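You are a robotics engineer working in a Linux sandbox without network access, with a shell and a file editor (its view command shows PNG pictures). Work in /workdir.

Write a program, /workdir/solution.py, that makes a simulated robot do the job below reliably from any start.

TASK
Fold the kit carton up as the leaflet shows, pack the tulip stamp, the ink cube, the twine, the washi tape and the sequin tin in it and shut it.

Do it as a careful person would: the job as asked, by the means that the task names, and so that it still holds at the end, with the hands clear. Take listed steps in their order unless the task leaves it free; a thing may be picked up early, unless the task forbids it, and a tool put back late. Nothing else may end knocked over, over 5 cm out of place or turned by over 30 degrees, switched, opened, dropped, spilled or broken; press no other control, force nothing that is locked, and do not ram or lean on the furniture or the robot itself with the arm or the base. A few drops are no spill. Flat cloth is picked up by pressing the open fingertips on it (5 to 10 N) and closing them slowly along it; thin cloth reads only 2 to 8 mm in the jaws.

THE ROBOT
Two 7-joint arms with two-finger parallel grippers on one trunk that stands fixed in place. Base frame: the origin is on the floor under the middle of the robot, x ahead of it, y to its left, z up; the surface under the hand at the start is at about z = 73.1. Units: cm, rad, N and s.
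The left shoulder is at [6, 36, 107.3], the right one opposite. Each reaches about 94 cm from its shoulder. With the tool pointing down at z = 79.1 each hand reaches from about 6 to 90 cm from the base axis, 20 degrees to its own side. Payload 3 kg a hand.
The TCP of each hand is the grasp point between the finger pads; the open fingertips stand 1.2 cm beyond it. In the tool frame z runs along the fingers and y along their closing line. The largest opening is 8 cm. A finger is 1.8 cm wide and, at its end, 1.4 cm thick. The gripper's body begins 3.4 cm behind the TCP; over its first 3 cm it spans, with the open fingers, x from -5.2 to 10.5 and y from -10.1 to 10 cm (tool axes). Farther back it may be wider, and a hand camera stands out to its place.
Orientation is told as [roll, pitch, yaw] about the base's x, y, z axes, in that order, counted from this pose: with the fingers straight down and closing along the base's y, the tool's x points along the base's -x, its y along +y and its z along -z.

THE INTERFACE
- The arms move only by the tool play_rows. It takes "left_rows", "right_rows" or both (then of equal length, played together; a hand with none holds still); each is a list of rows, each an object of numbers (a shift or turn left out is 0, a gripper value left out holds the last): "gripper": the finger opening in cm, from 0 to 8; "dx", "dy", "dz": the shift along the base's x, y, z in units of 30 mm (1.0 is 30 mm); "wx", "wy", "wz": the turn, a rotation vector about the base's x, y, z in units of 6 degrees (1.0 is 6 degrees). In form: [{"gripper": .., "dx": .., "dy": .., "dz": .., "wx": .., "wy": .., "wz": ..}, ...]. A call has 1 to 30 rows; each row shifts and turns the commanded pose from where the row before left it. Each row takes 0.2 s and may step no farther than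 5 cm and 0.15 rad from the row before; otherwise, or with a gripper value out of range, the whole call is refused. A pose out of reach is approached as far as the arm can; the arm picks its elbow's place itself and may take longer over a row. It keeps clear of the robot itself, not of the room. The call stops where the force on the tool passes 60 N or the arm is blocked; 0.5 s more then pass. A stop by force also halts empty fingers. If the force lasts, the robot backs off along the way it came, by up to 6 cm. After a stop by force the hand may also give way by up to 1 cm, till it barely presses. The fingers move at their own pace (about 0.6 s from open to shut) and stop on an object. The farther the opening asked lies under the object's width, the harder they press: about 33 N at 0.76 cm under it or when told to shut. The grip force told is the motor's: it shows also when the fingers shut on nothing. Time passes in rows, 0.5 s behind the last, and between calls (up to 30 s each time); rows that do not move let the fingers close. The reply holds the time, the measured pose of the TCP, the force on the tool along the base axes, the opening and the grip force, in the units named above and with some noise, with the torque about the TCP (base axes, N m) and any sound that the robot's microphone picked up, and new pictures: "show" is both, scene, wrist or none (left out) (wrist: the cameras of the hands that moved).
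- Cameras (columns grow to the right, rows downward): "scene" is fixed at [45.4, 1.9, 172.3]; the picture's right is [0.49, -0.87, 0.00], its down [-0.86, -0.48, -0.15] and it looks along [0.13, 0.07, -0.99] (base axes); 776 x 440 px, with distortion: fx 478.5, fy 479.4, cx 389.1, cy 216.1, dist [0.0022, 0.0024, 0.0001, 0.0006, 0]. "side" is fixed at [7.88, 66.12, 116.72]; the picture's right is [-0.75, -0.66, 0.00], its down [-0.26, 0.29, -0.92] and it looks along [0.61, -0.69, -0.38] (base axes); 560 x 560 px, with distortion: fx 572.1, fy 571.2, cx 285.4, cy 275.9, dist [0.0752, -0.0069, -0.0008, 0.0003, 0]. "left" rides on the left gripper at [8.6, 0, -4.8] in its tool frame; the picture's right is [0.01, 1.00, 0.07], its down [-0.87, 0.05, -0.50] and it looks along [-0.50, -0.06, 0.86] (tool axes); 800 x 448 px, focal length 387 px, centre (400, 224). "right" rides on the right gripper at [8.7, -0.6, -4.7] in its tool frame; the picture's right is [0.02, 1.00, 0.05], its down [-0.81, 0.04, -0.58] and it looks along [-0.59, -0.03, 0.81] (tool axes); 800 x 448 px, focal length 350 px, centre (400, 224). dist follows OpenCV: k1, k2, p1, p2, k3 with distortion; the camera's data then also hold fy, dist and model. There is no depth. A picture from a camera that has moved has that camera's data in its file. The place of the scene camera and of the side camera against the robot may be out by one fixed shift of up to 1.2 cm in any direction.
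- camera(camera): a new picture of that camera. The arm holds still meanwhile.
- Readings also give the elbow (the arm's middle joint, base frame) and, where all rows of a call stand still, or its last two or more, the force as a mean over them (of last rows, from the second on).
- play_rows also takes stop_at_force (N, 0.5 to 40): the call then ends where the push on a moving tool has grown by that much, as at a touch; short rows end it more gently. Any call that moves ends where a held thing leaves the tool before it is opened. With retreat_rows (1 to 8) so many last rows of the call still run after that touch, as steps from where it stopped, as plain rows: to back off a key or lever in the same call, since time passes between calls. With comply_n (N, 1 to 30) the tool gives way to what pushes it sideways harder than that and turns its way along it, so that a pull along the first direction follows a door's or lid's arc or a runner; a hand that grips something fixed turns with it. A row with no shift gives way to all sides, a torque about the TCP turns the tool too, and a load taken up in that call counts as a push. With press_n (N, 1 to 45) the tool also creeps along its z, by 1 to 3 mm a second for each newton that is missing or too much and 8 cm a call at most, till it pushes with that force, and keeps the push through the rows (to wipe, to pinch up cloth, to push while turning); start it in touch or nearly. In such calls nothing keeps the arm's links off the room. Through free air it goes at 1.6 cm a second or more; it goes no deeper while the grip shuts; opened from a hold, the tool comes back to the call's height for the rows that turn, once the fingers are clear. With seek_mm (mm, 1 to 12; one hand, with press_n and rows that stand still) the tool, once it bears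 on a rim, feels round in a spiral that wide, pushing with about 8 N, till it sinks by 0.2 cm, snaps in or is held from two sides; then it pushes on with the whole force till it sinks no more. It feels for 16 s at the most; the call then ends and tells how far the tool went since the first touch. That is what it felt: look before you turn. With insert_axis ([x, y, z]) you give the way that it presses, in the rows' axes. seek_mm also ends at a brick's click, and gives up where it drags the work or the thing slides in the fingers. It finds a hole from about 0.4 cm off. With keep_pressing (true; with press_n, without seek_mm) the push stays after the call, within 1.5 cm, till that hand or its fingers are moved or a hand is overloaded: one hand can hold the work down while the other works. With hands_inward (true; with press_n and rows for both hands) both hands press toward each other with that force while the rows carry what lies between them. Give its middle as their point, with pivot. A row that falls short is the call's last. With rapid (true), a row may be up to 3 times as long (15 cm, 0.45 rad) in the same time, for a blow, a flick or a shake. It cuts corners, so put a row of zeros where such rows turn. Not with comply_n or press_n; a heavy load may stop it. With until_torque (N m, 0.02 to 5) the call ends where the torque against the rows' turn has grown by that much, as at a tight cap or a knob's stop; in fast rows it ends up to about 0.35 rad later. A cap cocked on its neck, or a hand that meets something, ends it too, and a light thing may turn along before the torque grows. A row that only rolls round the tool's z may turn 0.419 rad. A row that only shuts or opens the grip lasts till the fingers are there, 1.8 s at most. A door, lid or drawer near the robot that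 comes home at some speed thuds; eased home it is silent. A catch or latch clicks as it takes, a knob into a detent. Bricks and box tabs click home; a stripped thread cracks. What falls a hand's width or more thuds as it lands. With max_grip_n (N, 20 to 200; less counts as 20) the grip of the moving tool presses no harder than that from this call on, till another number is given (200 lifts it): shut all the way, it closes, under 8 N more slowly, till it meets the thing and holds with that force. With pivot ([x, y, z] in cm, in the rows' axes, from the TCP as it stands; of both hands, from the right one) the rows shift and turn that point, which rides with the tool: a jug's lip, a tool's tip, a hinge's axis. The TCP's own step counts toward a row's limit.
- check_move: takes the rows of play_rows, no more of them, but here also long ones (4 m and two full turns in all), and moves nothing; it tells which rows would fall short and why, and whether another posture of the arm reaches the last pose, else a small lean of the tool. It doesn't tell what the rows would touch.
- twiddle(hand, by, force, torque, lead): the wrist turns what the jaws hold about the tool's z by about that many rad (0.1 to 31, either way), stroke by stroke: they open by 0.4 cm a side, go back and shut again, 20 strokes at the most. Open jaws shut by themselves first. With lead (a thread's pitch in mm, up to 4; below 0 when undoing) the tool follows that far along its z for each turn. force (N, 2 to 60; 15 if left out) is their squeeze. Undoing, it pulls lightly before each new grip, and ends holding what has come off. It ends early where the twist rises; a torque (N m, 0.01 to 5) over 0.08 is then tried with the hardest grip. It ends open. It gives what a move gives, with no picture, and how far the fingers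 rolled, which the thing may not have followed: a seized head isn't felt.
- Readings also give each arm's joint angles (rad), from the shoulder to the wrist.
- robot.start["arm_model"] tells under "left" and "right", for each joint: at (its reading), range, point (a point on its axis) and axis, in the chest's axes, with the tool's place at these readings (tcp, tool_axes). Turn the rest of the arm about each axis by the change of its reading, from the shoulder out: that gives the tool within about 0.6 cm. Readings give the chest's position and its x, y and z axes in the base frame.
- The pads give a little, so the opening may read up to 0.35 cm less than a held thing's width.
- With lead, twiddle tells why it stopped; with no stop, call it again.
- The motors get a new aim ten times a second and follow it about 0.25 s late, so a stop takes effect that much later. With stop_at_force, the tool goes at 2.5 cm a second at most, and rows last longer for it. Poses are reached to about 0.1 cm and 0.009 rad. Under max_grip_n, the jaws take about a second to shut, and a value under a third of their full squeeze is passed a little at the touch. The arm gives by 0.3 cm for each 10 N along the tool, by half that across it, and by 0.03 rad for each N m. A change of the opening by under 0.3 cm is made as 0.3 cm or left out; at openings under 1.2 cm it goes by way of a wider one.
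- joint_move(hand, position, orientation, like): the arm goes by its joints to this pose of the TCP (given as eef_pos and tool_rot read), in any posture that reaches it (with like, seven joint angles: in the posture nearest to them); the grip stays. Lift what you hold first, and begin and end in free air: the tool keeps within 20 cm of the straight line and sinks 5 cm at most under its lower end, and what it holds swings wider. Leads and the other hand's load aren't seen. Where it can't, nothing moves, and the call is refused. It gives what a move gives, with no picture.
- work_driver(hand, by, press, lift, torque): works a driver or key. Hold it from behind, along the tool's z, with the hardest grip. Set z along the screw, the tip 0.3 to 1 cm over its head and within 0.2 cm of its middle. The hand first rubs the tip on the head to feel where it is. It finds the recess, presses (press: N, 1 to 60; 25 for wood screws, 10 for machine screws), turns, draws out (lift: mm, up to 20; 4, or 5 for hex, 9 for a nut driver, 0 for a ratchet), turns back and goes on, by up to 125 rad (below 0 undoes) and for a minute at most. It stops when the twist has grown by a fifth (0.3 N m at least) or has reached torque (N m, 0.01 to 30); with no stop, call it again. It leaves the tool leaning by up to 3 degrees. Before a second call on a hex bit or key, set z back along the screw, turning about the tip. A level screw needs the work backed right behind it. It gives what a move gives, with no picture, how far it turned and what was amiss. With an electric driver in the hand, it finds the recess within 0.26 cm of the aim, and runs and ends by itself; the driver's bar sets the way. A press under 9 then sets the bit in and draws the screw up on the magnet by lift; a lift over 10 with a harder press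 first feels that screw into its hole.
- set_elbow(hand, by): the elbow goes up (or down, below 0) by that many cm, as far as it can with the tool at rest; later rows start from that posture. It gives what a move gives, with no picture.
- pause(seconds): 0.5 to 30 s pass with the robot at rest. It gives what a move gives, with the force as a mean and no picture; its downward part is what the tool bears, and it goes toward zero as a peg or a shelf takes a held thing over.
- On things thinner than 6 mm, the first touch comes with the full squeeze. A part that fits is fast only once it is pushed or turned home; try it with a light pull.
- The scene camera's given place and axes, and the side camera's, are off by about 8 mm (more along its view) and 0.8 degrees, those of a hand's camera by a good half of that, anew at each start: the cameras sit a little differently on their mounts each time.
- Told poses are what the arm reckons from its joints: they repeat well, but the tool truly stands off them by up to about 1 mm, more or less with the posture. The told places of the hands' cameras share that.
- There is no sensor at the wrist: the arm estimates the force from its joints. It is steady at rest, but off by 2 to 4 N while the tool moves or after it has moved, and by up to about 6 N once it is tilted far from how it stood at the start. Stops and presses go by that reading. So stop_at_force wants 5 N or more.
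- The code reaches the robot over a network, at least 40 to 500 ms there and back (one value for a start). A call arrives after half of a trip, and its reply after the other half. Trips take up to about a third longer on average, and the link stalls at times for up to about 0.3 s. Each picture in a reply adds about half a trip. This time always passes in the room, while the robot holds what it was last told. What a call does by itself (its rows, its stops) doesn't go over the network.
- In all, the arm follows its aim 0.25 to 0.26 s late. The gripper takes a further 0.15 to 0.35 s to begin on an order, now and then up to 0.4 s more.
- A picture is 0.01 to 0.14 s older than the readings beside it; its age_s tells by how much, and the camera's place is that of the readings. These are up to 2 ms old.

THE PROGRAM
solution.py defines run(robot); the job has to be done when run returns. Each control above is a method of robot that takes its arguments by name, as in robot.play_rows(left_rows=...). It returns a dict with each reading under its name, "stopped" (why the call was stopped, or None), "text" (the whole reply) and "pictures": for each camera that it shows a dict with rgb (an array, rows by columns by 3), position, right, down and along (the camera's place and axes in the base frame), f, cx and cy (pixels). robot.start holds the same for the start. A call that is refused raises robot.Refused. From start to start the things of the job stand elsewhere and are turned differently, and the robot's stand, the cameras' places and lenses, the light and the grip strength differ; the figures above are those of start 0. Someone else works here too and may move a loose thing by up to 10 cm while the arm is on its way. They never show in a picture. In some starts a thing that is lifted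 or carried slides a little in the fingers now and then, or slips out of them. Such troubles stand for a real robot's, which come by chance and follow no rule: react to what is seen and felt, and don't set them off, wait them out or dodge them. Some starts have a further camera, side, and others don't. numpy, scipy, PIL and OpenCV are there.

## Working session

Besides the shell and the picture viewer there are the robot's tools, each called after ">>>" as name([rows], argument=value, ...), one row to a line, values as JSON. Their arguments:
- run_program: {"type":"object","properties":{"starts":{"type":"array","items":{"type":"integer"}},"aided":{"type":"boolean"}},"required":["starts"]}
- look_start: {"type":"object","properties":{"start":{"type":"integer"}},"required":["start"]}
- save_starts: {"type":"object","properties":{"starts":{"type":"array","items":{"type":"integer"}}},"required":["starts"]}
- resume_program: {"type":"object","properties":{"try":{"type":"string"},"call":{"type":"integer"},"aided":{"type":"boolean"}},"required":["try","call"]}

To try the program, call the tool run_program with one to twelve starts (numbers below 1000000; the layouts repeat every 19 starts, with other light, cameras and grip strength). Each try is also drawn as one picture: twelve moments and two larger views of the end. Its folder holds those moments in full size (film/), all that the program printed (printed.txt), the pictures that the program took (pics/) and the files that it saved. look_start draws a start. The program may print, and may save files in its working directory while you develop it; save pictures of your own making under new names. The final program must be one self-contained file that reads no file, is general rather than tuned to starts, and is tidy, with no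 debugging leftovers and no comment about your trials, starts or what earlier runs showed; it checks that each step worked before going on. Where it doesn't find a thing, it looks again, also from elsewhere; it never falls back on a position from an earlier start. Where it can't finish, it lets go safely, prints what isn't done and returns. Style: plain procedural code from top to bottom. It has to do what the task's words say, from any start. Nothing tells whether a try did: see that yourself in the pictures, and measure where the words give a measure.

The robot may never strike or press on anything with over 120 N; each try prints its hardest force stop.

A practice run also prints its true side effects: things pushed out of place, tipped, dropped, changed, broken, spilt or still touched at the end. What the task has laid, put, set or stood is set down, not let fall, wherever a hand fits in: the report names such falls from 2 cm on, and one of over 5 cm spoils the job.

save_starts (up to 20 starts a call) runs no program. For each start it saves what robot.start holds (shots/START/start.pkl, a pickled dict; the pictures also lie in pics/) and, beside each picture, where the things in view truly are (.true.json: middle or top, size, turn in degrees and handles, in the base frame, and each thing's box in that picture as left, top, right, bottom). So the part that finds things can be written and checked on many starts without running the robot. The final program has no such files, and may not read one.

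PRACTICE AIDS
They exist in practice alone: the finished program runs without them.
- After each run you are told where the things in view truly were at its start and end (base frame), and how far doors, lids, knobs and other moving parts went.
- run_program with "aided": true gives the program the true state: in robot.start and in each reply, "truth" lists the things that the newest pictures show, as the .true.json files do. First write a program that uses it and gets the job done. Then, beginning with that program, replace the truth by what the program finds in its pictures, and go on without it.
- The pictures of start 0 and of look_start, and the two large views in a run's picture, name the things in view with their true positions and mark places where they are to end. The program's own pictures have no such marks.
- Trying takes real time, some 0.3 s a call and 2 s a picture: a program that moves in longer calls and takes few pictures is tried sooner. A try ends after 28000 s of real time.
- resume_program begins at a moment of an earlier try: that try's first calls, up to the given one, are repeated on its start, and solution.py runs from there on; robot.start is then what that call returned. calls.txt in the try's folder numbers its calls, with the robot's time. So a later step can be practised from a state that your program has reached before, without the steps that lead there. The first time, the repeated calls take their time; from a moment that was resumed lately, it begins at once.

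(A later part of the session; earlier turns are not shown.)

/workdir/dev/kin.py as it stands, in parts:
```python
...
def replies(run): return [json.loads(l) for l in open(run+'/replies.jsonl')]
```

View /workdir/v/a.png

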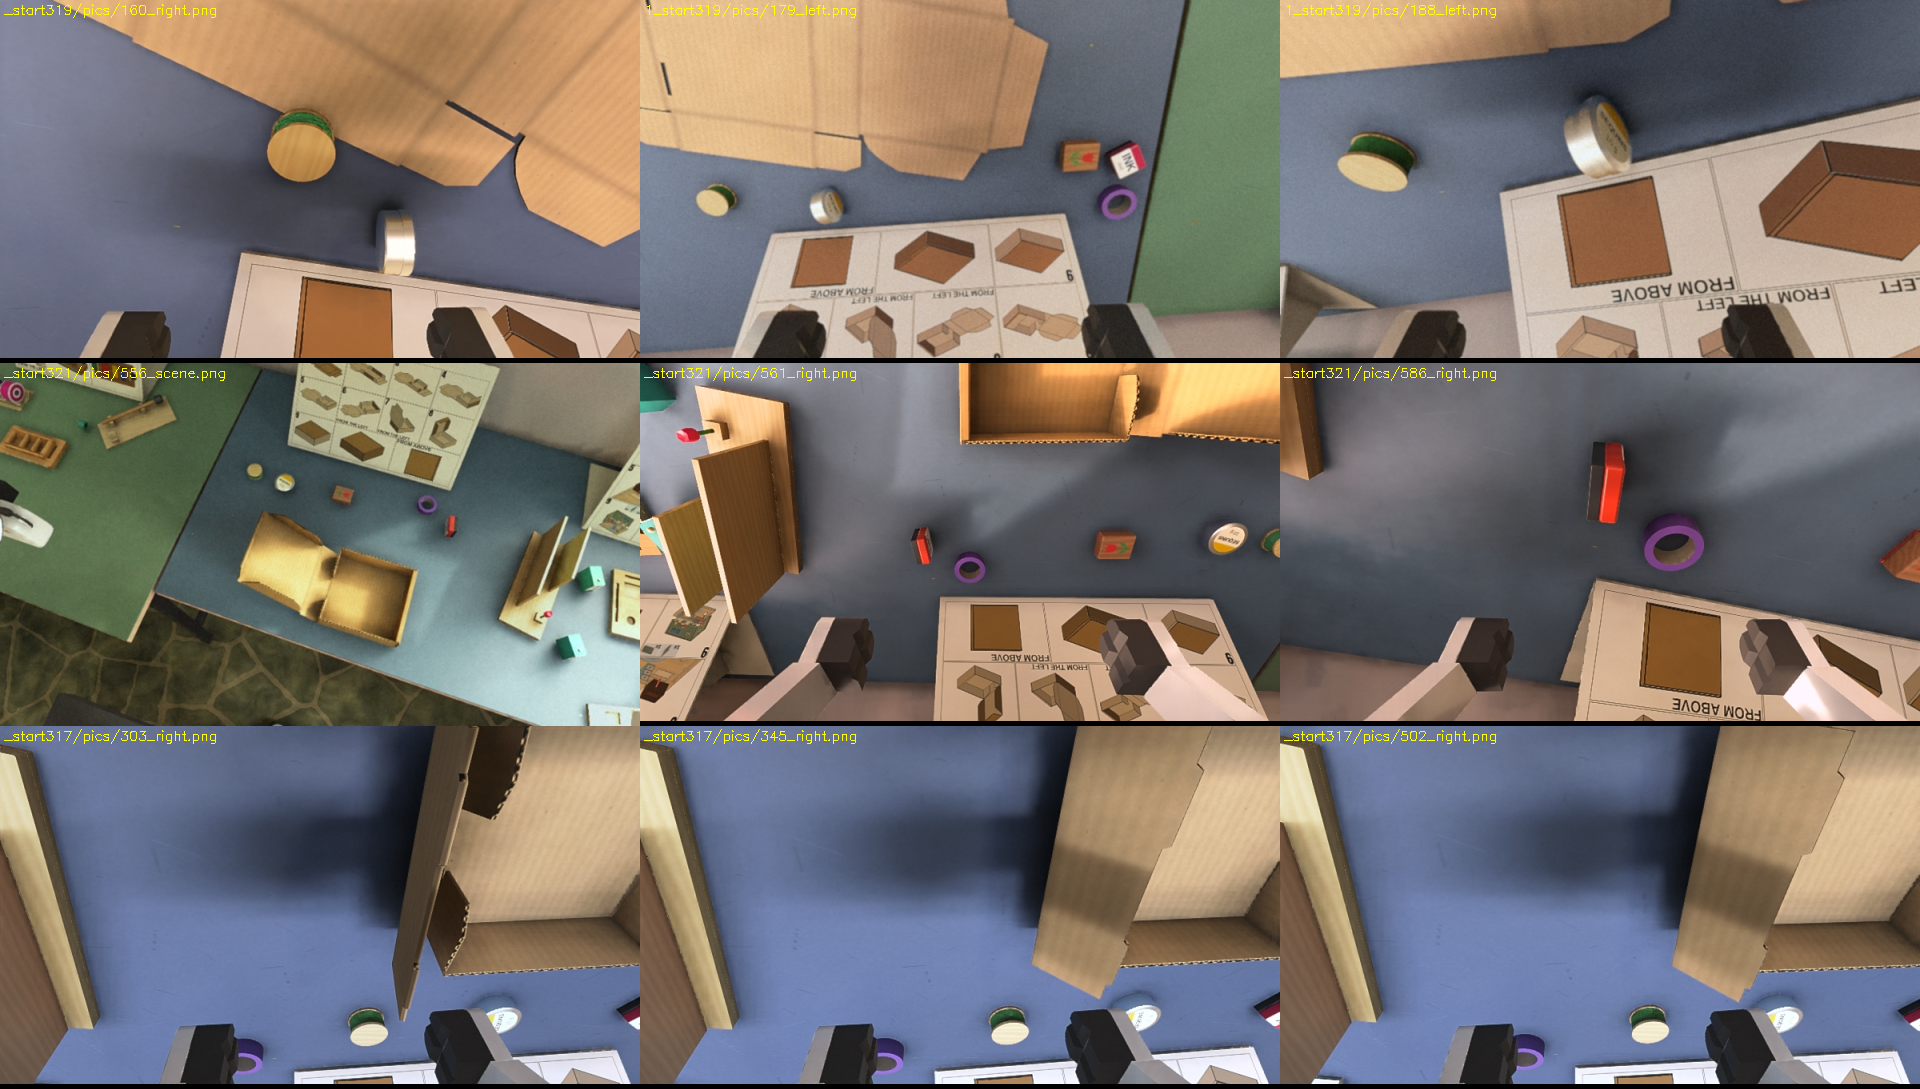

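```bash
cd /workdir && cat b.sh dev/dbg.py lg.sh sm.sh; grep -n '#D$' dev/p*.py
```

```text
#!/bin/bash
# dev build: b.sh "stop='x',troubles=1" [job file to resume]
cd /workdir; cat dev/p[1-6].py dev/dbg.py > solution.py; echo "CFG.update($1)" >> solution.py
[ -n "$2" ] && echo "CFG['resume']='$(cat $2)'" >> solution.py
python3 -m py_compile solution.py


# ---- development only
import pickle, json, sys, base64, zlib
AB={'left side':'near side','right side':'far side','left front ear':'near front ear','right front ear':'far front ear','left back ear':'near back ear','right back ear':'far back ear','front wall':'front','wall top':'top','inner wall':'inner','back wall':'back','lid':'lid','left lid wing':'near wing','right lid wing':'far wing','lid flap':'flap'}
SH=lambda k:''.join(w[0] for w in k.split()) if ' ' in k else k[:3]
D=SimpleNamespace(truth={},now={},n0=0,troubles=0,last={})
CFG=dict(stop=None,troubles=2,resume=None)
class Halt(BaseException): pass
def log(*a):
    with open('log.txt','a') as f: print(*a,file=f)
def N(): return job.robot._n+D.n0
def take(r):
    D.now={t['name']:t for t in r.get('truth') or []};D.truth.update(D.now)
_note,_snap,_run=note,snap,run
def r1(v,n=1): return ','.join(f'{x:.{n}f}' for x in v)
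def note(reply):
    _note(reply);take(reply);f=sys._getframe(1);who=[]
    while f and f.f_code.co_name not in('attempt','wrapped','run'):
        if f.f_code.co_name not in('move','go','nudge'): who.append(f'{f.f_code.co_name}:{f.f_lineno}')
        f=f.f_back
    o,A=frame();s=f"  n{N()} t{reply['time']:.0f} {'<'.join(who[:2])}"
    for h in HANDS: s+=f" {h[0].upper()}[{r1((measured(h)[0]-o)@A,2)}] F[{r1(reply[h+'_contact_force']@A,0)}] g{reply[h+'_finger_gap']}"
    c=D.now.get('kit carton')
    if c: s+=f" C[{r1((c['centre']-o)@A)}] y{wrap(c['yaw']-job.state['yaw']):.0f} t{c['tilt']}"
    for k,v in AB.items():
        t=D.now.get('kit carton '+k)
        if t and abs(t['now']-D.last.get(k,0))>1.5: s+=f" {SH(v)}={t['now']:.0f}";D.last[k]=t['now']
    for k in [*THINGS,'model window wall','wall rack','carton leaflet']:
        t=D.now.get(k)
        if t and np.linalg.norm(vec(*t['centre'])-D.last.setdefault(k,t['centre']))>.3: s+=f" {k[:4]}[{r1(t['centre']-job.state['z']*Z)}]t{t['tilt']}";D.last[k]=t['centre']
    if 'lock_front' in s and all('kit carton '+k in D.now for k in('front wall','wall top','inner wall')):
        a=np.cumsum([D.now['kit carton '+k]['now'] for k in('front wall','wall top','inner wall')]);s+=f" tab[{r1(vec(-8.68,.15)+sum(l*vec(*cos_sin(b))*(-1,1) for l,b in zip((5.1,.66,5.16),a)),2)}]"
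    if reply['stopped']: s+=' STOP:'+reply['stopped'][11:100]
    s+=' '.join(re.findall('heard:.*',reply['text']))
    log(s)
    with open('replies.jsonl','a') as f: print(json.dumps({'n':N(),'who':who,**{k:v for k,v in reply.items() if k not in('pictures','truth')}},default=str),file=f)
def snap(camera):
    r=job.robot.camera(camera=camera);take(r);return {**r['pictures'][camera],'name':camera,'truth':D.now}
def debug_look(seen,pictures):
    s=f'look n{N()} {sys._getframe(2).f_code.co_name} seen{seen:.0f}';T={k:v for p in pictures for k,v in p['truth'].items()};c=T.get('kit carton');o,A=frame()
    if c: s+=f" err[{r1(((o-c['centre'])@A)[:2],2)}] y{wrap(job.state['yaw']-c['yaw']):.1f}"
    for k,v in AB.items():
        t=T.get('kit carton '+k,{}).get('now')
        if t is not None and abs(t-job.state[v])>(10 if v in('top','inner') else 7): s+=f" !{SH(v)}={job.state[v]:.0f}/{t:.0f}"
        elif abs(job.state[v]-D.last.get(v+'_',0))>5: s+=f" {SH(v)}={job.state[v]:.0f}";D.last[v+'_']=job.state[v]
    log(s)
    with open('looks.jsonl','a') as f: print(json.dumps({'n':N(),'who':sys._getframe(2).f_code.co_name,'truth':T,'state':[[k,float(v)] for k,v in job.state.items()]}),file=f)
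def debug_found(name,hand,axes,found):
    log(f'found n{N()}',name,hand,f'yaw{heading(hand,axes):.0f} lean{np.degrees(np.arccos(min(1,-axes[2,2]))):.0f}',*[f"{k[:4]}:{t.score:.2f}"+(f"/{np.linalg.norm(t.at-D.truth[k]['centre'][:2]):.2f}" if k in D.truth else f'@{r1(t.at)}') for k,t in found.items()])
def debug_trouble(t):
    log(f'TROUBLE n{N()}',str(t)[:150]);D.troubles+=1
    if D.troubles>=CFG['troubles']: raise Halt
def debug_steps(steps):
    take(job.robot.start);first=0
    if CFG['resume']:
        first,D.n0,saved=pickle.loads(zlib.decompress(base64.b64decode(CFG['resume'])));vars(job).update(saved);D.n0-=job.robot._n
        for t in job.things.values(): t.doubt=getattr(t,'doubt',2)
        for h in HANDS:
            if np.linalg.norm(measured(h)[0]-job.aim[h][0])>2.6: job.aim[h]=(*measured(h),job.reply[h+'_finger_gap'])
    def wrap_step(i,step):
        def wrapped():
            saved={k:v for k,v in vars(job).items() if k not in('robot','reply','pictures')}
            open(f'job{i:02}_{N()}.b64','wb').write(base64.b64encode(zlib.compress(pickle.dumps((i,N(),saved)))))
            log(f"STEP {i} {step.__name__} n{N()} t{job.reply['time']:.0f} at",r1([job.state[k] for k in('x','y','yaw','z')],2))
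            if CFG['stop'] in(i,step.__name__): raise Halt
            step()
        wrapped.__name__=step.__name__
        if step in FOLDS: FOLDS.append(wrapped)
        if step.__name__ in("lay_out","pack"): globals()[step.__name__]=wrapped
        return wrapped
    return [wrap_step(i,s) for i,s in enumerate(steps)][first:]
def run(robot):
    if CFG['resume']:
        for h in HANDS: robot.start['pictures'].setdefault(h,{'position':Z,'along':Z})
        robot.start.setdefault('arm_model',{h:{'point':[Z]} for h in HANDS})
    try: _run(robot);log('END',N(),job.reply['time'])
    except Halt: pass
#!/bin/bash
# lg.sh RUN from to [L|R]: per-call lines, one hand only
awk -v a=$2 -v b=$3 '{for(i=1;i<=4;i++) if($i~/^n[0-9]+$/){n=substr($i,2)+0;break}} n>=a&&n<=b' runs/$1*/log.txt | grep -v "<park\|park:" | sed -E 's/ t[0-9]+ / /; s/<[a-z_]+:[0-9]+//; s/ y-?0 t0//' | case "$4" in L) sed -E 's/ R\[[^]]*\] F\[[^]]*\] g[0-9.-]+//';; R) sed -E 's/ L\[[^]]*\] F\[[^]]*\] g[0-9.-]+//';; *) cat;; esac | cut -c1-190
#!/bin/bash
# summary of a batch
for d in runs/$1*; do echo "== $d $(grep -c 'look.*break_crease' $d/log.txt) bite-looks; $(tail -1 $d/log.txt | cut -c1-30)"; grep -E "TROUBLE|heard: *[^c ]|STOP" $d/log.txt | grep -v "changed by as much" | sed -E 's/ L\[.*(STOP|heard)/ \1/' | cut -c1-170; python3 - $d <<'F'
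import sys,re
for l in open(sys.argv[1]+'/log.txt'):
    m=re.search(r'^look.*err\[(.*?),(.*?)\] y(\S+)',l)
    if m and (max(abs(float(m[1])),abs(float(m[2])))>.33 or abs(float(m[3]))>1.2) or l.startswith('look') and any(abs(int(a)-int(b))>15 for a,b in re.findall(r'!\w+=(-?\d+)/(-?\d+)',l)): print(l.strip()[:150])
F
done
dev/p3.py:196:    debug_look(seen, pictures)  #D
dev/p3.py:244:        debug_found(str(lost), 'left', DOWN, {})  #D
dev/p3.py:284:    job.pictures = pictures  #D
dev/p4.py:57:        debug_found(name, hand, axes, found)  #D
dev/p4.py:163:    debug_found('all', 'right', DOWN, found)  #D
dev/p6.py:37:            debug_trouble(trouble)  #D
dev/p6.py:58:    steps = debug_steps(steps)  #D
```

```bash
cd /workdir && mkdir -p dev/bak081 && cp dev/p[1-6].py solution.py dev/bak081/ && ./b.sh "stop='raise_back',troubles=1"
```

```text
(no output)
```

>>> run_program(starts=[317], aided=true)

```text
start 317: the program ran to its end; ended at 805 s after 297 calls; force stops 0; side effects: none; picture: runs/082_start317/film.png
truly, at the start (base frame, cm): kit carton middle [57.2, -1.3, 73.4], turned -9.0 degrees; tulip stamp middle [81.4, 0.3, 74.3], turned 153.0 degrees; kit carton inside top [57.3, -1.1, 73.6], turned -9.0 degrees; ink cube middle [78.8, 13.1, 74.2], turned -39.0 degrees; twine middle [71.6, -18.4, 74.3], turned -81.0 degrees; washi tape middle [80.9, -32.5, 74.1], turned 16.0 degrees; sequin tin middle [77.4, -5.0, 74.2], turned -159.0 degrees; kit carton lid middle [60.6, 20.4, 73.4], turned to 0.0 degrees (shut 90.0, open 0.0); kit carton left lid wing middle [51.0, 22.2, 73.4], turned to 0.0 degrees (shut 90.0, open 0.0); kit carton lid flap middle [62.1, 30.5, 73.4], turned to 0.0 degrees (shut 90.0, open 0.0); kit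 carton right lid wing middle [70.2, 19.3, 73.4], turned to 0.0 degrees (shut 90.0, open 0.0); kit carton back wall middle [58.9, 9.8, 73.4], turned to -0.0 degrees (shut 90.0, open 0.0); kit carton left back ear middle [48.4, 11.4, 73.4], turned to 0.0 degrees (shut 90.0, open 0.0); model window wall middle [62.9, -45.0, 79.6], turned -15.0 degrees; kit carton right back ear middle [69.5, 8.2, 73.4], turned to 0.0 degrees (shut 90.0, open 0.0); model tulip middle [51.6, -47.4, 76.9], turned -105.0 degrees
truly, at the end (base frame, cm): kit carton middle [56.3, -5.8, 73.4], turned -2.0 degrees; tulip stamp middle [80.6, 21.5, 74.3], turned 168.0 degrees; kit carton inside top [56.3, -5.6, 73.6], turned -2.0 degrees; ink cube middle [78.8, 13.1, 74.2], turned -39.0 degrees; twine middle [77.0, -18.4, 74.3], turned -96.0 degrees; washi tape middle [80.9, -32.5, 74.1], turned 16.0 degrees; sequin tin middle [77.1, -5.4, 74.2], turned -158.0 degrees; model tulip middle [51.6, -47.4, 76.9], turned -105.0 degrees; model desk top middle [47.0, -62.8, 73.8], turned -100.0 degrees; model drawer unit middle [54.3, -63.5, 76.1], turned -35.0 degrees; model window wall middle [62.9, -45.0, 79.6], turned -15.0 degrees; model clock wall middle [64.8, -51.0, 79.6], turned -15.0 degrees; wall rack middle [59.9, -46.7, 74.6], turned -105.0 degrees; model book chest middle [45.5, -76.7, 74.8], turned -100.0 degrees; model drawer unit middle [70.0, -63.3, 76.1], turned -98.0 degrees; kit carton lid flap middle [57.3, 26.3, 73.4], turned to 0.0 degrees (shut 90.0, open 0.0)
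truly, parts that move: kit carton lid turns from 90 (shut) to 0 (open) degrees: 0 at the start, 0 to 2.2 on the way, 0 at the end; kit carton left lid wing turns from 90 (shut) to 0 (open) degrees: 0 at the start, 0 to 0.1 on the way, 0.1 at the end; kit carton lid flap turns from 90 (shut) to 0 (open) degrees: 0 at the start, 0 to 0 on the way, 0 at the end; kit carton right lid wing turns from 90 (shut) to 0 (open) degrees: 0 at the start, 0 to 0.1 on the way, 0.1 at the end; kit carton back wall turns from 90 (shut) to 0 (open) degrees: -0 at the start, -2.1 to 0.4 on the way, -0 at the end; kit carton left back ear turns from 90 (shut) to 0 (open) degrees: 0 at the start, -62.9 to 152.8 on the way, 89.8 at the end; kit carton right back ear turns from 90 (shut) to 0 (open) degrees: 0 at the start, -53 to 151.4 on the way, 89.9 at the end; kit carton inner wall turns from 90 (shut) to 0 (open) degrees: 0 at the start, 0 to 125.4 on the way, 91.9 at the end
```

```bash
cd /workdir; ./lg.sh 082 245 300 R; ls runs/082*/job*; echo; sed -n 305,345p runs/081_start317/calls.txt | awk 'NR>1{printf "%s:%.1f%s ", $1,$2-p,substr($4,1,1)}{p=$2}'; echo; sed -n 270,300p runs/082_start317/calls.txt | awk 'NR>1{printf "%s:%.1f%s ", $1,$2-p,substr($4,1,1)}{p=$2}'; echo; sed -n 260,305p runs/081_start317/calls.txt | awk 'NR>1{printf "%s:%.1f%s ", $1,$2-p,substr($4,1,1)}{p=$2}'; echo; for r in runs/078* runs/07[3-7]*; do echo $r; grep -E "seat_tabs|roll_inner" $r/log.txt | sed -E 's/ t[0-9]+ / /; s/<[a-z_]+:[0-9]+//; s/ y-?0 t0//; s/ L\[[^]]*\] F\[[^]]*\] g[0-9.-]+//' | grep seat_tabs | sed -n 3p | cut -c1-170; done
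```

```text
  n245 break_crease:1011 R[0.02,-21.83,1.81] F[-1,0,0] g0.0 C[0.2,-0.1,0.1] top=0 inn=1
  n246 load:994 R[0.10,-20.69,1.31] F[-0,-6,3] g0.0 C[0.2,-0.1,0.1]
  n247 break_crease:1013 R[0.11,-17.93,5.79] F[-1,-6,6] g0.0 C[0.2,-0.1,0.1] top=45 inn=17
  n248 break_crease:1016 R[0.07,-21.82,12.24] F[0,0,-1] g0.0 C[0.2,-0.1,0.1] top=19 inn=4
look n250 break_crease seen137 err[-0.09,0.05] y0.5 top=23
  n251 raise_front:1139 R[0.03,-21.68,3.19] F[0,-0,-0] g0.0 C[0.1,-0.1,0.1]
  n252 raise_front:1140 R[0.08,-13.56,9.35] F[-0,-1,-1] g0.0 C[0.1,-0.1,0.1] fro=47 top=36 inn=11
  n253 raise_front:1140 R[0.13,-7.48,9.31] F[-2,-1,2] g0.0 C[0.1,-0.1,0.1] nfe=93 fro=90 top=34
  n254 dwell:446 R[0.14,-7.49,9.31] F[-2,-1,2] g0.0 C[0.1,-0.1,0.1]
  n255 raise_front:1144 R[0.05,-18.54,13.16] F[-1,0,-0] g0.0 C[0.1,-0.1,0.1] fro=51 top=20 inn=5
  n256 raise_front:1145 R[0.10,-18.07,16.11] F[-0,0,-1] g6.01 C[0.2,-0.0,0.1]
  n257 lift:517 R[0.11,-18.08,16.00] F[-0,0,-1] g6.01 C[0.1,-0.1,0.1] nfe=90
look n259 require seen184 err[-0.17,0.01] y0.6 fro=51 inn=7
  n260 lift:517 R[0.16,-18.03,16.00] F[-1,1,-1] g6.01 C[0.2,-0.0,0.1] y-1 t0
  n262 lift:517 R[0.16,-18.04,22.09] F[0,1,-1] g6.01 C[0.2,-0.0,0.1] y-1 t0
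look n265 keep_track seen195 err[-0.02,0.13] y0.1 top=17
STEP 6 lock_front n265 at 56.19,-5.57,358.09,73.29
  n266 travel:545 R[-14.55,-47.00,32.66] F[-0,0,1] g8.0 C[0.0,-0.1,0.1]
  n267 travel:545 R[0.03,-18.03,16.04] F[-0,-1,-0] g6.01 C[0.0,-0.1,0.1]
look n269 lock_front seen201 err[-0.03,0.04] y0.4
  n270 hold_down:973 R[-0.07,-17.94,16.04] F[-1,0,1] g6.01 C[0.0,-0.0,0.1]
  n271 hold_down:974 R[-0.12,-17.92,16.07] F[-1,0,1] g6.01 C[0.0,-0.0,0.1]
look n273 lock_front seen194 err[-0.04,0.02] y0.5
  n274 roll_inner_wall:1162 R[-0.03,-20.97,13.05] F[0,0,0] g6.01 C[0.0,-0.0,0.1]
  n275 roll_inner_wall:1163 R[0.04,-10.99,10.40] F[1,-1,2] g6.01 C[0.0,-0.0,0.1] fro=87 top=29 inn=8 tab[-5.78,10.14]
  n276 roll_inner_wall:1163 R[-0.02,-8.36,6.77] F[-1,-0,4] g6.01 C[0.0,-0.0,0.1] nfe=97 ffe=97 fro=91 top=57 inn=35 tab[-2.88,5.29]
  n277 roll_inner_wall:1165 R[0.10,-8.10,4.84] F[-0,-2,6] g5.97 C[0.0,-0.0,0.1] nfe=94 ffe=94 top=49 inn=77 tab[-3.97,2.59]
  n278 roll_inner_wall:1166 R[0.04,-7.13,4.80] F[1,-1,4] g3.98 C[0.0,-0.0,0.1] fro=89 top=54 inn=72 tab[-4.04,2.58]
  n279 roll_inner_wall:1174 R[0.07,-7.47,2.82] F[0,0,4] g3.2 C[0.0,-0.0,0.1] nfe=91 ffe=91 inn=98 tab[-5.76,1.07]
  n280 seat_tabs:1184 R[0.01,-7.28,2.90] F[1,3,0] g3.82 C[0.0,-0.0,0.1] top=52 tab[-5.52,1.34]
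  n281 seat_tabs:1185 R[0.03,-8.17,2.64] F[1,6,-1] g1.44 C[0.1,-0.1,0.3] top=45 inn=125 bac=-2 lid=2 tab[-7.36,0.61]
  n282 seat_tabs:1186 R[0.06,-8.47,2.56] F[1,1,-1] g0.9 C[0.1,-0.1,0.3] top=57 inn=122 tab[-8.05,0.44]
  n283 seat_tabs:1188 R[0.07,-8.34,2.66] F[3,3,-0] g1.33 C[0.1,-0.1,0.3] y-0 t1 top=54 bac=0 lid=0 tab[-7.75,0.48]
  n284 seat_tabs:1190 R[0.11,-8.39,2.06] F[-6,1,25] g1.33 C[0.1,-0.1,0.2] top=80 inn=99 tab[-7.95,0.21]heard: click, click
  n285 seat_tabs:1191 R[0.02,-8.66,2.65] F[-1,0,-0] g1.6 C[0.1,-0.1,0.2] tab[-7.95,0.21]
  n286 free_tray:1242 R[0.02,-8.63,2.64] F[-1,-0,-1] g4.99 C[0.1,-0.1,0.2] tab[-7.95,0.21]
  n287 free_tray:1243 R[0.06,-8.35,1.99] F[-8,-5,23] g4.99 C[0.1,-0.1,0.1] top=86 inn=94 tab[-8.03,0.13]
  n288 dwell:446 R[0.07,-8.34,1.96] F[-7,-5,23] g4.99 C[0.1,-0.1,0.1] top=88 inn=92
  n289 lift:517 R[-0.02,-8.30,16.27] F[-0,-0,-1] g4.99 C[0.1,-0.1,0.1]
  n290 lift:517 R[0.04,-8.26,16.22] F[-1,0,-1] g4.99 C[0.1,-0.1,0.1] tab[-7.94,0.13]
look n292 require seen100 err[0.08,0.03] y0.3 ns=90 fs=90 fro=90 top=82 inn=98
  n293 lift:517 R[-0.15,-8.17,16.22] F[-1,0,-1] g4.99 C[-0.1,-0.0,0.1] ns=89 fs=89
  n295 lift:517 R[-0.14,-8.25,22.25] F[1,0,-1] g4.99 C[-0.1,-0.0,0.1]
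look n298 keep_track seen172 err[0.12,-0.00] y0.4
STEP 7 raise_back n298 at 56.42,-5.80,358.44,73.29
runs/082_start317/job00_3.b64
runs/082_start317/job01_41.b64
runs/082_start317/job02_97.b64
runs/082_start317/job03_169.b64
runs/082_start317/job04_200.b64
runs/082_start317/job05_231.b64
runs/082_start317/job06_265.b64
runs/082_start317/job07_298.b64

306:5.4p 307:0.2c 308:0.3c 309:2.3p 310:2.7p 311:0.2c 312:0.3c 313:2.0p 314:6.7p 315:1.3p 316:3.9p 317:1.5p 318:2.3p 319:1.7p 320:1.3p 321:1.4p 322:2.3p 323:1.7p 324:1.3p 325:2.2p 326:2.3p 327:1.7p 328:1.3p 329:1.5p 330:2.3p 331:1.7p 332:1.3p 333:2.7p 334:2.4p 335:2.9p 336:2.7p 337:1.9p 338:4.7p 339:1.9p 340:4.7p 341:0.2c 342:0.3c 343:7.5p 344:5.4p 345:0.2c 
271:0.2c 272:0.2c 273:1.7p 274:6.7p 275:5.8p 276:2.5p 277:2.1p 278:3.9p 279:1.5p 280:2.3p 281:1.7p 282:1.5p 283:7.0p 284:2.3p 285:2.1p 286:2.3p 287:9.7p 288:2.7p 289:2.6p 290:0.2c 291:0.3c 292:2.7p 293:4.7p 294:2.1p 295:5.1p 296:0.2c 297:0.3c 
261:5.1p 262:0.2c 263:0.3c 264:7.2p 265:5.5p 266:0.2c 267:0.2c 268:2.4p 269:2.6p 270:0.2c 271:0.3c 272:1.6p 273:6.7p 274:5.9p 275:2.6p 276:2.5p 277:4.5p 278:0.9p 279:1.7p 280:2.2p 281:1.7p 282:1.3p 283:1.5p 284:2.3p 285:1.7p 286:1.3p 287:1.5p 288:2.3p 289:1.7p 290:1.2p 291:1.5p 292:2.3p 293:1.7p 294:1.3p 295:2.7p 296:3.6p 297:2.8p 298:2.7p 299:1.9p 300:4.7p 301:1.9p 302:4.7p 303:0.2c 304:0.3c 305:7.4p 
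runs/078_start201
  n342 seat_tabs:1175 R[-0.22,-8.33,2.88] F[-1,6,10] g0.92 C[-0.1,-0.0,0.1] tab[-8.07,0.29]
runs/078_start215
  n338 seat_tabs:1175 R[-0.06,-8.32,2.73] F[-0,7,5] g0.92 C[0.2,0.1,0.2] y-1 t0 tab[-8.07,0.20]
runs/078_start217
  n283 seat_tabs:1175 R[0.13,-8.35,2.92] F[-0,4,13] g0.92 C[0.2,-0.0,0.1] inn=110 tab[-8.07,0.31]
runs/078_start219
  n303 seat_tabs:1175 R[0.06,-8.38,2.51] F[4,4,1] g0.89 C[0.2,-0.1,0.2] y-1 t0 top=59 inn=120 bac=-2 tab[-8.06,0.42]
runs/078_start220
  n348 seat_tabs:1175 R[0.21,-8.42,2.85] F[-0,2,2] g0.91 C[0.1,-0.0,0.2] tab[-8.07,0.30]
runs/078_start221
  n299 seat_tabs:1175 R[-0.04,-8.38,2.87] F[-1,-3,4] g0.89 C[-0.0,0.1,0.2] tab[-8.06,0.42]
runs/073_start218
runs/074_start218
  n319 seat_tabs:1171 R[-0.01,-8.97,2.41] F[2,7,-1] g0.89 C[0.1,-0.5,0.4] y-1 t2 top=58 bac=-8 lid=6 tab[-8.07,0.44]
runs/075_start211
  n291 seat_tabs:1171 R[-0.01,-8.35,2.30] F[3,4,2] g0.87 C[-0.1,-0.1,0.2] top=58 inn=122 bac=-2 tab[-8.06,0.44]
runs/076_start218
  n335 seat_tabs:1171 R[-0.03,-8.29,2.61] F[-1,3,-0] g0.89 C[0.1,0.1,0.3] top=58 bac=-2 lid=2 tab[-8.07,0.44]
runs/077_start218
  n335 seat_tabs:1174 R[-0.03,-8.33,2.60] F[-2,3,3] g0.96 C[0.1,0.1,0.2] tab[-8.00,0.43]
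```

```bash
cd /workdir && ./b.sh "stop='raise_back',troubles=1" runs/082_start317/job06_265.b64
```

```text
(no output)
```

>>> resume_program(try="081_start317", call=263, aided=true)

```text
start 317: the program ran to its end; ended at 817 s after 41 calls; force stops 0; side effects: none; picture: runs/083_start317/film.png
truly, at the start (base frame, cm): kit carton middle [57.2, -1.3, 73.4], turned -9.0 degrees; tulip stamp middle [81.4, 0.3, 74.3], turned 153.0 degrees; kit carton inside top [57.3, -1.1, 73.6], turned -9.0 degrees; ink cube middle [78.8, 13.1, 74.2], turned -39.0 degrees; twine middle [71.6, -18.4, 74.3], turned -81.0 degrees; washi tape middle [80.9, -32.5, 74.1], turned 16.0 degrees; sequin tin middle [77.4, -5.0, 74.2], turned -159.0 degrees; kit carton lid middle [60.6, 20.4, 73.4], turned to 0.0 degrees (shut 90.0, open 0.0); kit carton left lid wing middle [51.0, 22.2, 73.4], turned to 0.0 degrees (shut 90.0, open 0.0); kit carton lid flap middle [62.1, 30.5, 73.4], turned to 0.0 degrees (shut 90.0, open 0.0); kit carton right lid wing middle [70.2, 19.3, 73.4], turned to 0.0 degrees (shut 90.0, open 0.0); kit carton back wall middle [58.9, 9.8, 73.4], turned to -0.0 degrees (shut 90.0, open 0.0); kit carton left back ear middle [48.4, 11.4, 73.4], turned to 0.0 degrees (shut 90.0, open 0.0); model window wall middle [62.9, -45.0, 79.6], turned -15.0 degrees; kit carton right back ear middle [69.5, 8.2, 73.4], turned to 0.0 degrees (shut 90.0, open 0.0); model tulip middle [51.6, -47.4, 76.9], turned -105.0 degrees
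truly, at the end (base frame, cm): kit carton middle [56.3, -6.1, 73.4], turned -2.0 degrees; tulip stamp middle [80.5, 21.3, 74.3], turned 169.0 degrees; kit carton inside top [56.3, -5.9, 73.6], turned -2.0 degrees; ink cube middle [78.8, 13.1, 74.2], turned -39.0 degrees; twine middle [76.9, -18.6, 74.3], turned -96.0 degrees; washi tape middle [80.9, -32.5, 74.1], turned 16.0 degrees; sequin tin middle [76.9, -4.7, 74.2], turned -175.0 degrees; model tulip middle [51.6, -47.4, 76.9], turned -105.0 degrees; model desk top middle [47.0, -62.8, 73.8], turned -100.0 degrees; model drawer unit middle [54.3, -63.5, 76.1], turned -35.0 degrees; model window wall middle [62.9, -45.0, 79.6], turned -15.0 degrees; model clock wall middle [64.8, -51.0, 79.6], turned -15.0 degrees; wall rack middle [59.9, -46.7, 74.6], turned -105.0 degrees; model book chest middle [45.5, -76.7, 74.8], turned -100.0 degrees; model drawer unit middle [70.0, -63.3, 76.1], turned -98.0 degrees; kit carton lid flap middle [57.4, 26.1, 73.4], turned to 0.0 degrees (shut 90.0, open 0.0)
truly, parts that move: kit carton lid turns from 90 (shut) to 0 (open) degrees: 0 at the start, 0 to 10.6 on the way, 0 at the end; kit carton left lid wing turns from 90 (shut) to 0 (open) degrees: 0 at the start, 0 to 0.1 on the way, 0.1 at the end; kit carton lid flap turns from 90 (shut) to 0 (open) degrees: 0 at the start, 0 to 0 on the way, 0 at the end; kit carton right lid wing turns from 90 (shut) to 0 (open) degrees: 0 at the start, 0 to 0.2 on the way, 0.2 at the end; kit carton back wall turns from 90 (shut) to 0 (open) degrees: -0 at the start, -13.7 to 0.1 on the way, -0 at the end; kit carton left back ear turns from 90 (shut) to 0 (open) degrees: 0 at the start, -59 to 152.3 on the way, 90.5 at the end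; kit carton right back ear turns from 90 (shut) to 0 (open) degrees: 0 at the start, -53.3 to 153.2 on the way, 91.1 at the end; kit carton inner wall turns from 90 (shut) to 0 (open) degrees: 0 at the start, 0 to 128 on the way, 91.4 at the end
```

```bash
cd /workdir; ./lg.sh 083 265 310 R; grep -E "^  n28[0-4]" runs/083*/log.txt | cut -c1-150; python3 - <<'EOF'
import json,glob
for r in ['083_start317','082_start317']+[g[5:] for g in sorted(glob.glob('runs/078*'))]:
    for l in open(f'runs/{r}/replies.jsonl'):
        d=json.loads(l)
        if d['who'] and 'seat_tabs' in d['who'][0] and d['right_finger_gap']<1.3: print(r,d['n'],d['right_finger_gap'],d['right_grasp_force'])
EOF
```

```text
look n267 keep_track seen192 err[-0.12,0.14] y-0.2 ns=82 fs=82 nfe=89 ffe=93 nbe=90 fbe=93 fro=54 top=17 inn=7
STEP 6 lock_front n267 at 56.18,-5.56,357.78,73.29
  n268 travel:545 R[-14.19,-46.86,32.71] F[-0,0,1] g7.96 C[0.1,-0.1,0.1] ns=82 fs=82 nbe=91 fbe=91
  n269 travel:545 R[0.19,-17.81,16.08] F[-1,1,0] g5.97 C[0.1,-0.1,0.1] fro=52 top=9 inn=20
look n271 lock_front seen183 err[-0.13,0.07] y0.1 !top=19/9
  n272 hold_down:973 R[0.10,-17.75,16.07] F[-1,1,0] g5.97 C[0.1,-0.1,0.1]
  n273 hold_down:974 R[0.04,-17.77,16.12] F[-1,1,1] g5.97 C[0.1,-0.1,0.1]
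look n275 lock_front seen180 err[-0.23,0.01] y0.2
  n276 roll_inner_wall:1162 R[0.15,-20.80,13.03] F[-1,0,0] g5.97 C[0.2,-0.0,0.1]
  n277 roll_inner_wall:1163 R[0.14,-10.86,10.39] F[1,-1,1] g5.93 C[0.2,-0.0,0.1] nfe=91 ffe=92 fro=89 top=12 inn=25 tab[-5.65,10.08]
  n278 roll_inner_wall:1163 R[0.13,-8.17,6.97] F[-2,-4,7] g5.89 C[0.2,-0.0,0.1] nfe=103 ffe=105 fro=92 top=44 inn=46 tab[-2.86,5.56]
  n279 roll_inner_wall:1165 R[0.14,-8.30,6.37] F[-16,-18,43] g5.73 C[0.2,-0.0,0.1] nfe=101 ffe=103 top=34 inn=68 tab[-3.11,4.60]
  n280 roll_inner_wall:1166 R[0.20,-6.95,4.78] F[-1,-1,2] g3.94 C[0.2,-0.0,0.1] nfe=93 ffe=94 top=45 inn=82 tab[-4.02,2.62]
  n281 roll_inner_wall:1174 R[0.28,-7.21,2.83] F[-0,-0,0] g3.12 C[0.2,-0.0,0.1] nfe=91 ffe=91 fro=90 inn=104 tab[-5.64,1.23] STOP:row 16 (right hand): the held thing left the tool; the comma
  n282 roll_inner_wall:1174 R[0.13,-7.54,2.69] F[4,2,2] g3.12 C[0.2,-0.0,0.1] nfe=90 ffe=90 inn=109 tab[-6.01,1.09]
  n283 seat_tabs:1184 R[-0.09,-7.43,2.72] F[-1,3,-1] g3.74 C[0.2,-0.0,0.1] top=41 tab[-5.79,1.27]
  n284 seat_tabs:1185 R[-0.07,-7.92,2.42] F[1,16,0] g2.81 C[0.2,-0.4,0.6] y-0 t3 top=27 inn=127 bac=-14 lid=11 tab[-6.07,1.22]
  n285 seat_tabs:1186 R[-0.07,-7.99,2.41] F[2,15,-0] g2.77 C[0.2,-0.4,0.6] y-0 t3 tab[-6.11,1.20]
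  n286 seat_tabs:1191 R[-0.05,-8.07,2.42] F[3,19,0] g2.73 C[0.3,-0.5,0.6] y-0 t3 tab[-6.15,1.18]
  n287 seat_tabs:1184 R[-0.06,-7.83,2.76] F[1,-3,0] g3.39 C[0.4,-0.6,0.2] top=32 inn=117 bac=-0 lid=0 tab[-5.68,1.41]
  n288 seat_tabs:1185 R[-0.04,-8.58,2.45] F[1,-2,-0] g1.56 C[0.4,-0.6,0.1] top=42 inn=127 tab[-7.25,0.66]
  n289 seat_tabs:1186 R[-0.04,-8.91,2.45] F[1,-8,0] g0.9 C[0.4,-0.6,0.2] top=57 inn=122 tab[-8.05,0.45]
  n290 seat_tabs:1188 R[-0.04,-8.78,2.55] F[1,-4,1] g1.25 C[0.4,-0.6,0.2] top=54 tab[-7.76,0.48]
  n291 seat_tabs:1190 R[0.04,-8.71,2.04] F[-9,-9,37] g1.44 C[0.4,-0.6,0.1] top=81 inn=99 tab[-8.06,0.18]heard: click, click
  n292 seat_tabs:1190 R[0.04,-8.71,2.03] F[-9,-9,36] g1.44 C[0.4,-0.6,0.1] tab[-8.06,0.17]
  n293 seat_tabs:1191 R[-0.14,-8.68,2.35] F[-0,0,0] g1.64 C[0.4,-0.6,0.2] top=86 inn=94 tab[-7.95,0.15]
  n294 free_tray:1242 R[-0.07,-8.64,2.40] F[-0,0,0] g5.03 C[0.4,-0.6,0.2] tab[-7.95,0.15]
  n295 free_tray:1243 R[-0.10,-8.45,1.96] F[-11,-7,30] g5.03 C[0.4,-0.6,0.1] top=89 inn=92 tab[-8.06,0.10]
  n296 dwell:446 R[-0.08,-8.44,1.96] F[-10,-7,30] g5.03 C[0.4,-0.6,0.1]
  n297 lift:517 R[-0.11,-8.31,16.07] F[1,1,-0] g5.03 C[0.4,-0.6,0.1]
  n298 lift:517 R[-0.09,-8.27,16.01] F[0,0,-0] g5.03 C[0.2,-0.4,0.1] tab[-7.95,0.12]
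look n300 require seen104 err[-0.00,0.02] y0.1 ns=90 fs=90 fro=91 top=82 inn=98
  n301 lift:517 R[-0.33,-7.89,16.02] F[0,0,-0] g5.03 C[0.0,-0.0,0.1] ns=89 fs=89
  n303 lift:517 R[-0.34,-7.91,21.96] F[-0,-0,-0] g5.03 C[0.0,-0.0,0.1]
look n306 keep_track seen187 err[0.08,-0.10] y0.2
STEP 7 raise_back n306 at 56.37,-6.20,358.16,73.29
  n280 t752 roll_inner_wall:1166<lock_front:1203 L[-0.29,19.14,1.53] F[-13,4,33] g7.96 R[0.20,-6.95,4.78] F[-1,-1,2] g3.94 C[0.2,-0.0,0.1] y-0 t0 nfe=
  n281 t756 roll_inner_wall:1174<lock_front:1203 L[-0.20,19.18,1.56] F[-1,-0,2] g7.96 R[0.28,-7.21,2.83] F[-0,-0,0] g3.12 C[0.2,-0.0,0.1] y-0 t0 nfe=9
  n282 t757 roll_inner_wall:1174<lock_front:1203 L[-0.20,19.18,1.52] F[-11,8,33] g7.96 R[0.13,-7.54,2.69] F[4,2,2] g3.12 C[0.2,-0.0,0.1] y-0 t0 nfe=90
  n283 t758 seat_tabs:1184<lock_front:1206 L[-0.20,19.18,1.52] F[-11,8,34] g7.96 R[-0.09,-7.43,2.72] F[-1,3,-1] g3.74 C[0.2,-0.0,0.1] y-0 t0 top=41 ta
  n284 t761 seat_tabs:1185<lock_front:1206 L[-0.03,18.69,1.54] F[-6,-2,30] g7.96 R[-0.07,-7.92,2.42] F[1,16,0] g2.81 C[0.2,-0.4,0.6] y-0 t3 top=27 inn
083_start317 289 0.9 35.1
083_start317 290 1.25 7.2
082_start317 282 0.9 39.0
078_start201 341 0.95 5.0
078_start201 342 0.92 47.9
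078_start201 343 1.26 2.7
078_start201 344 1.29 3.5
078_start215 337 0.96 5.1
078_start215 338 0.92 45.0
078_start215 339 1.25 2.0
078_start215 340 1.29 2.7
078_start217 282 1.12 6.7
078_start217 283 0.92 30.0
078_start217 284 1.27 1.8
078_start219 302 0.91 24.5
078_start219 303 0.89 30.8
078_start220 347 0.94 9.4
078_start220 348 0.91 39.0
078_start220 349 1.26 1.3
078_start220 350 1.29 1.9
078_start221 298 0.93 6.9
078_start221 299 0.89 48.8
078_start221 300 1.29 1.0
078_start221 301 1.29 1.0
```

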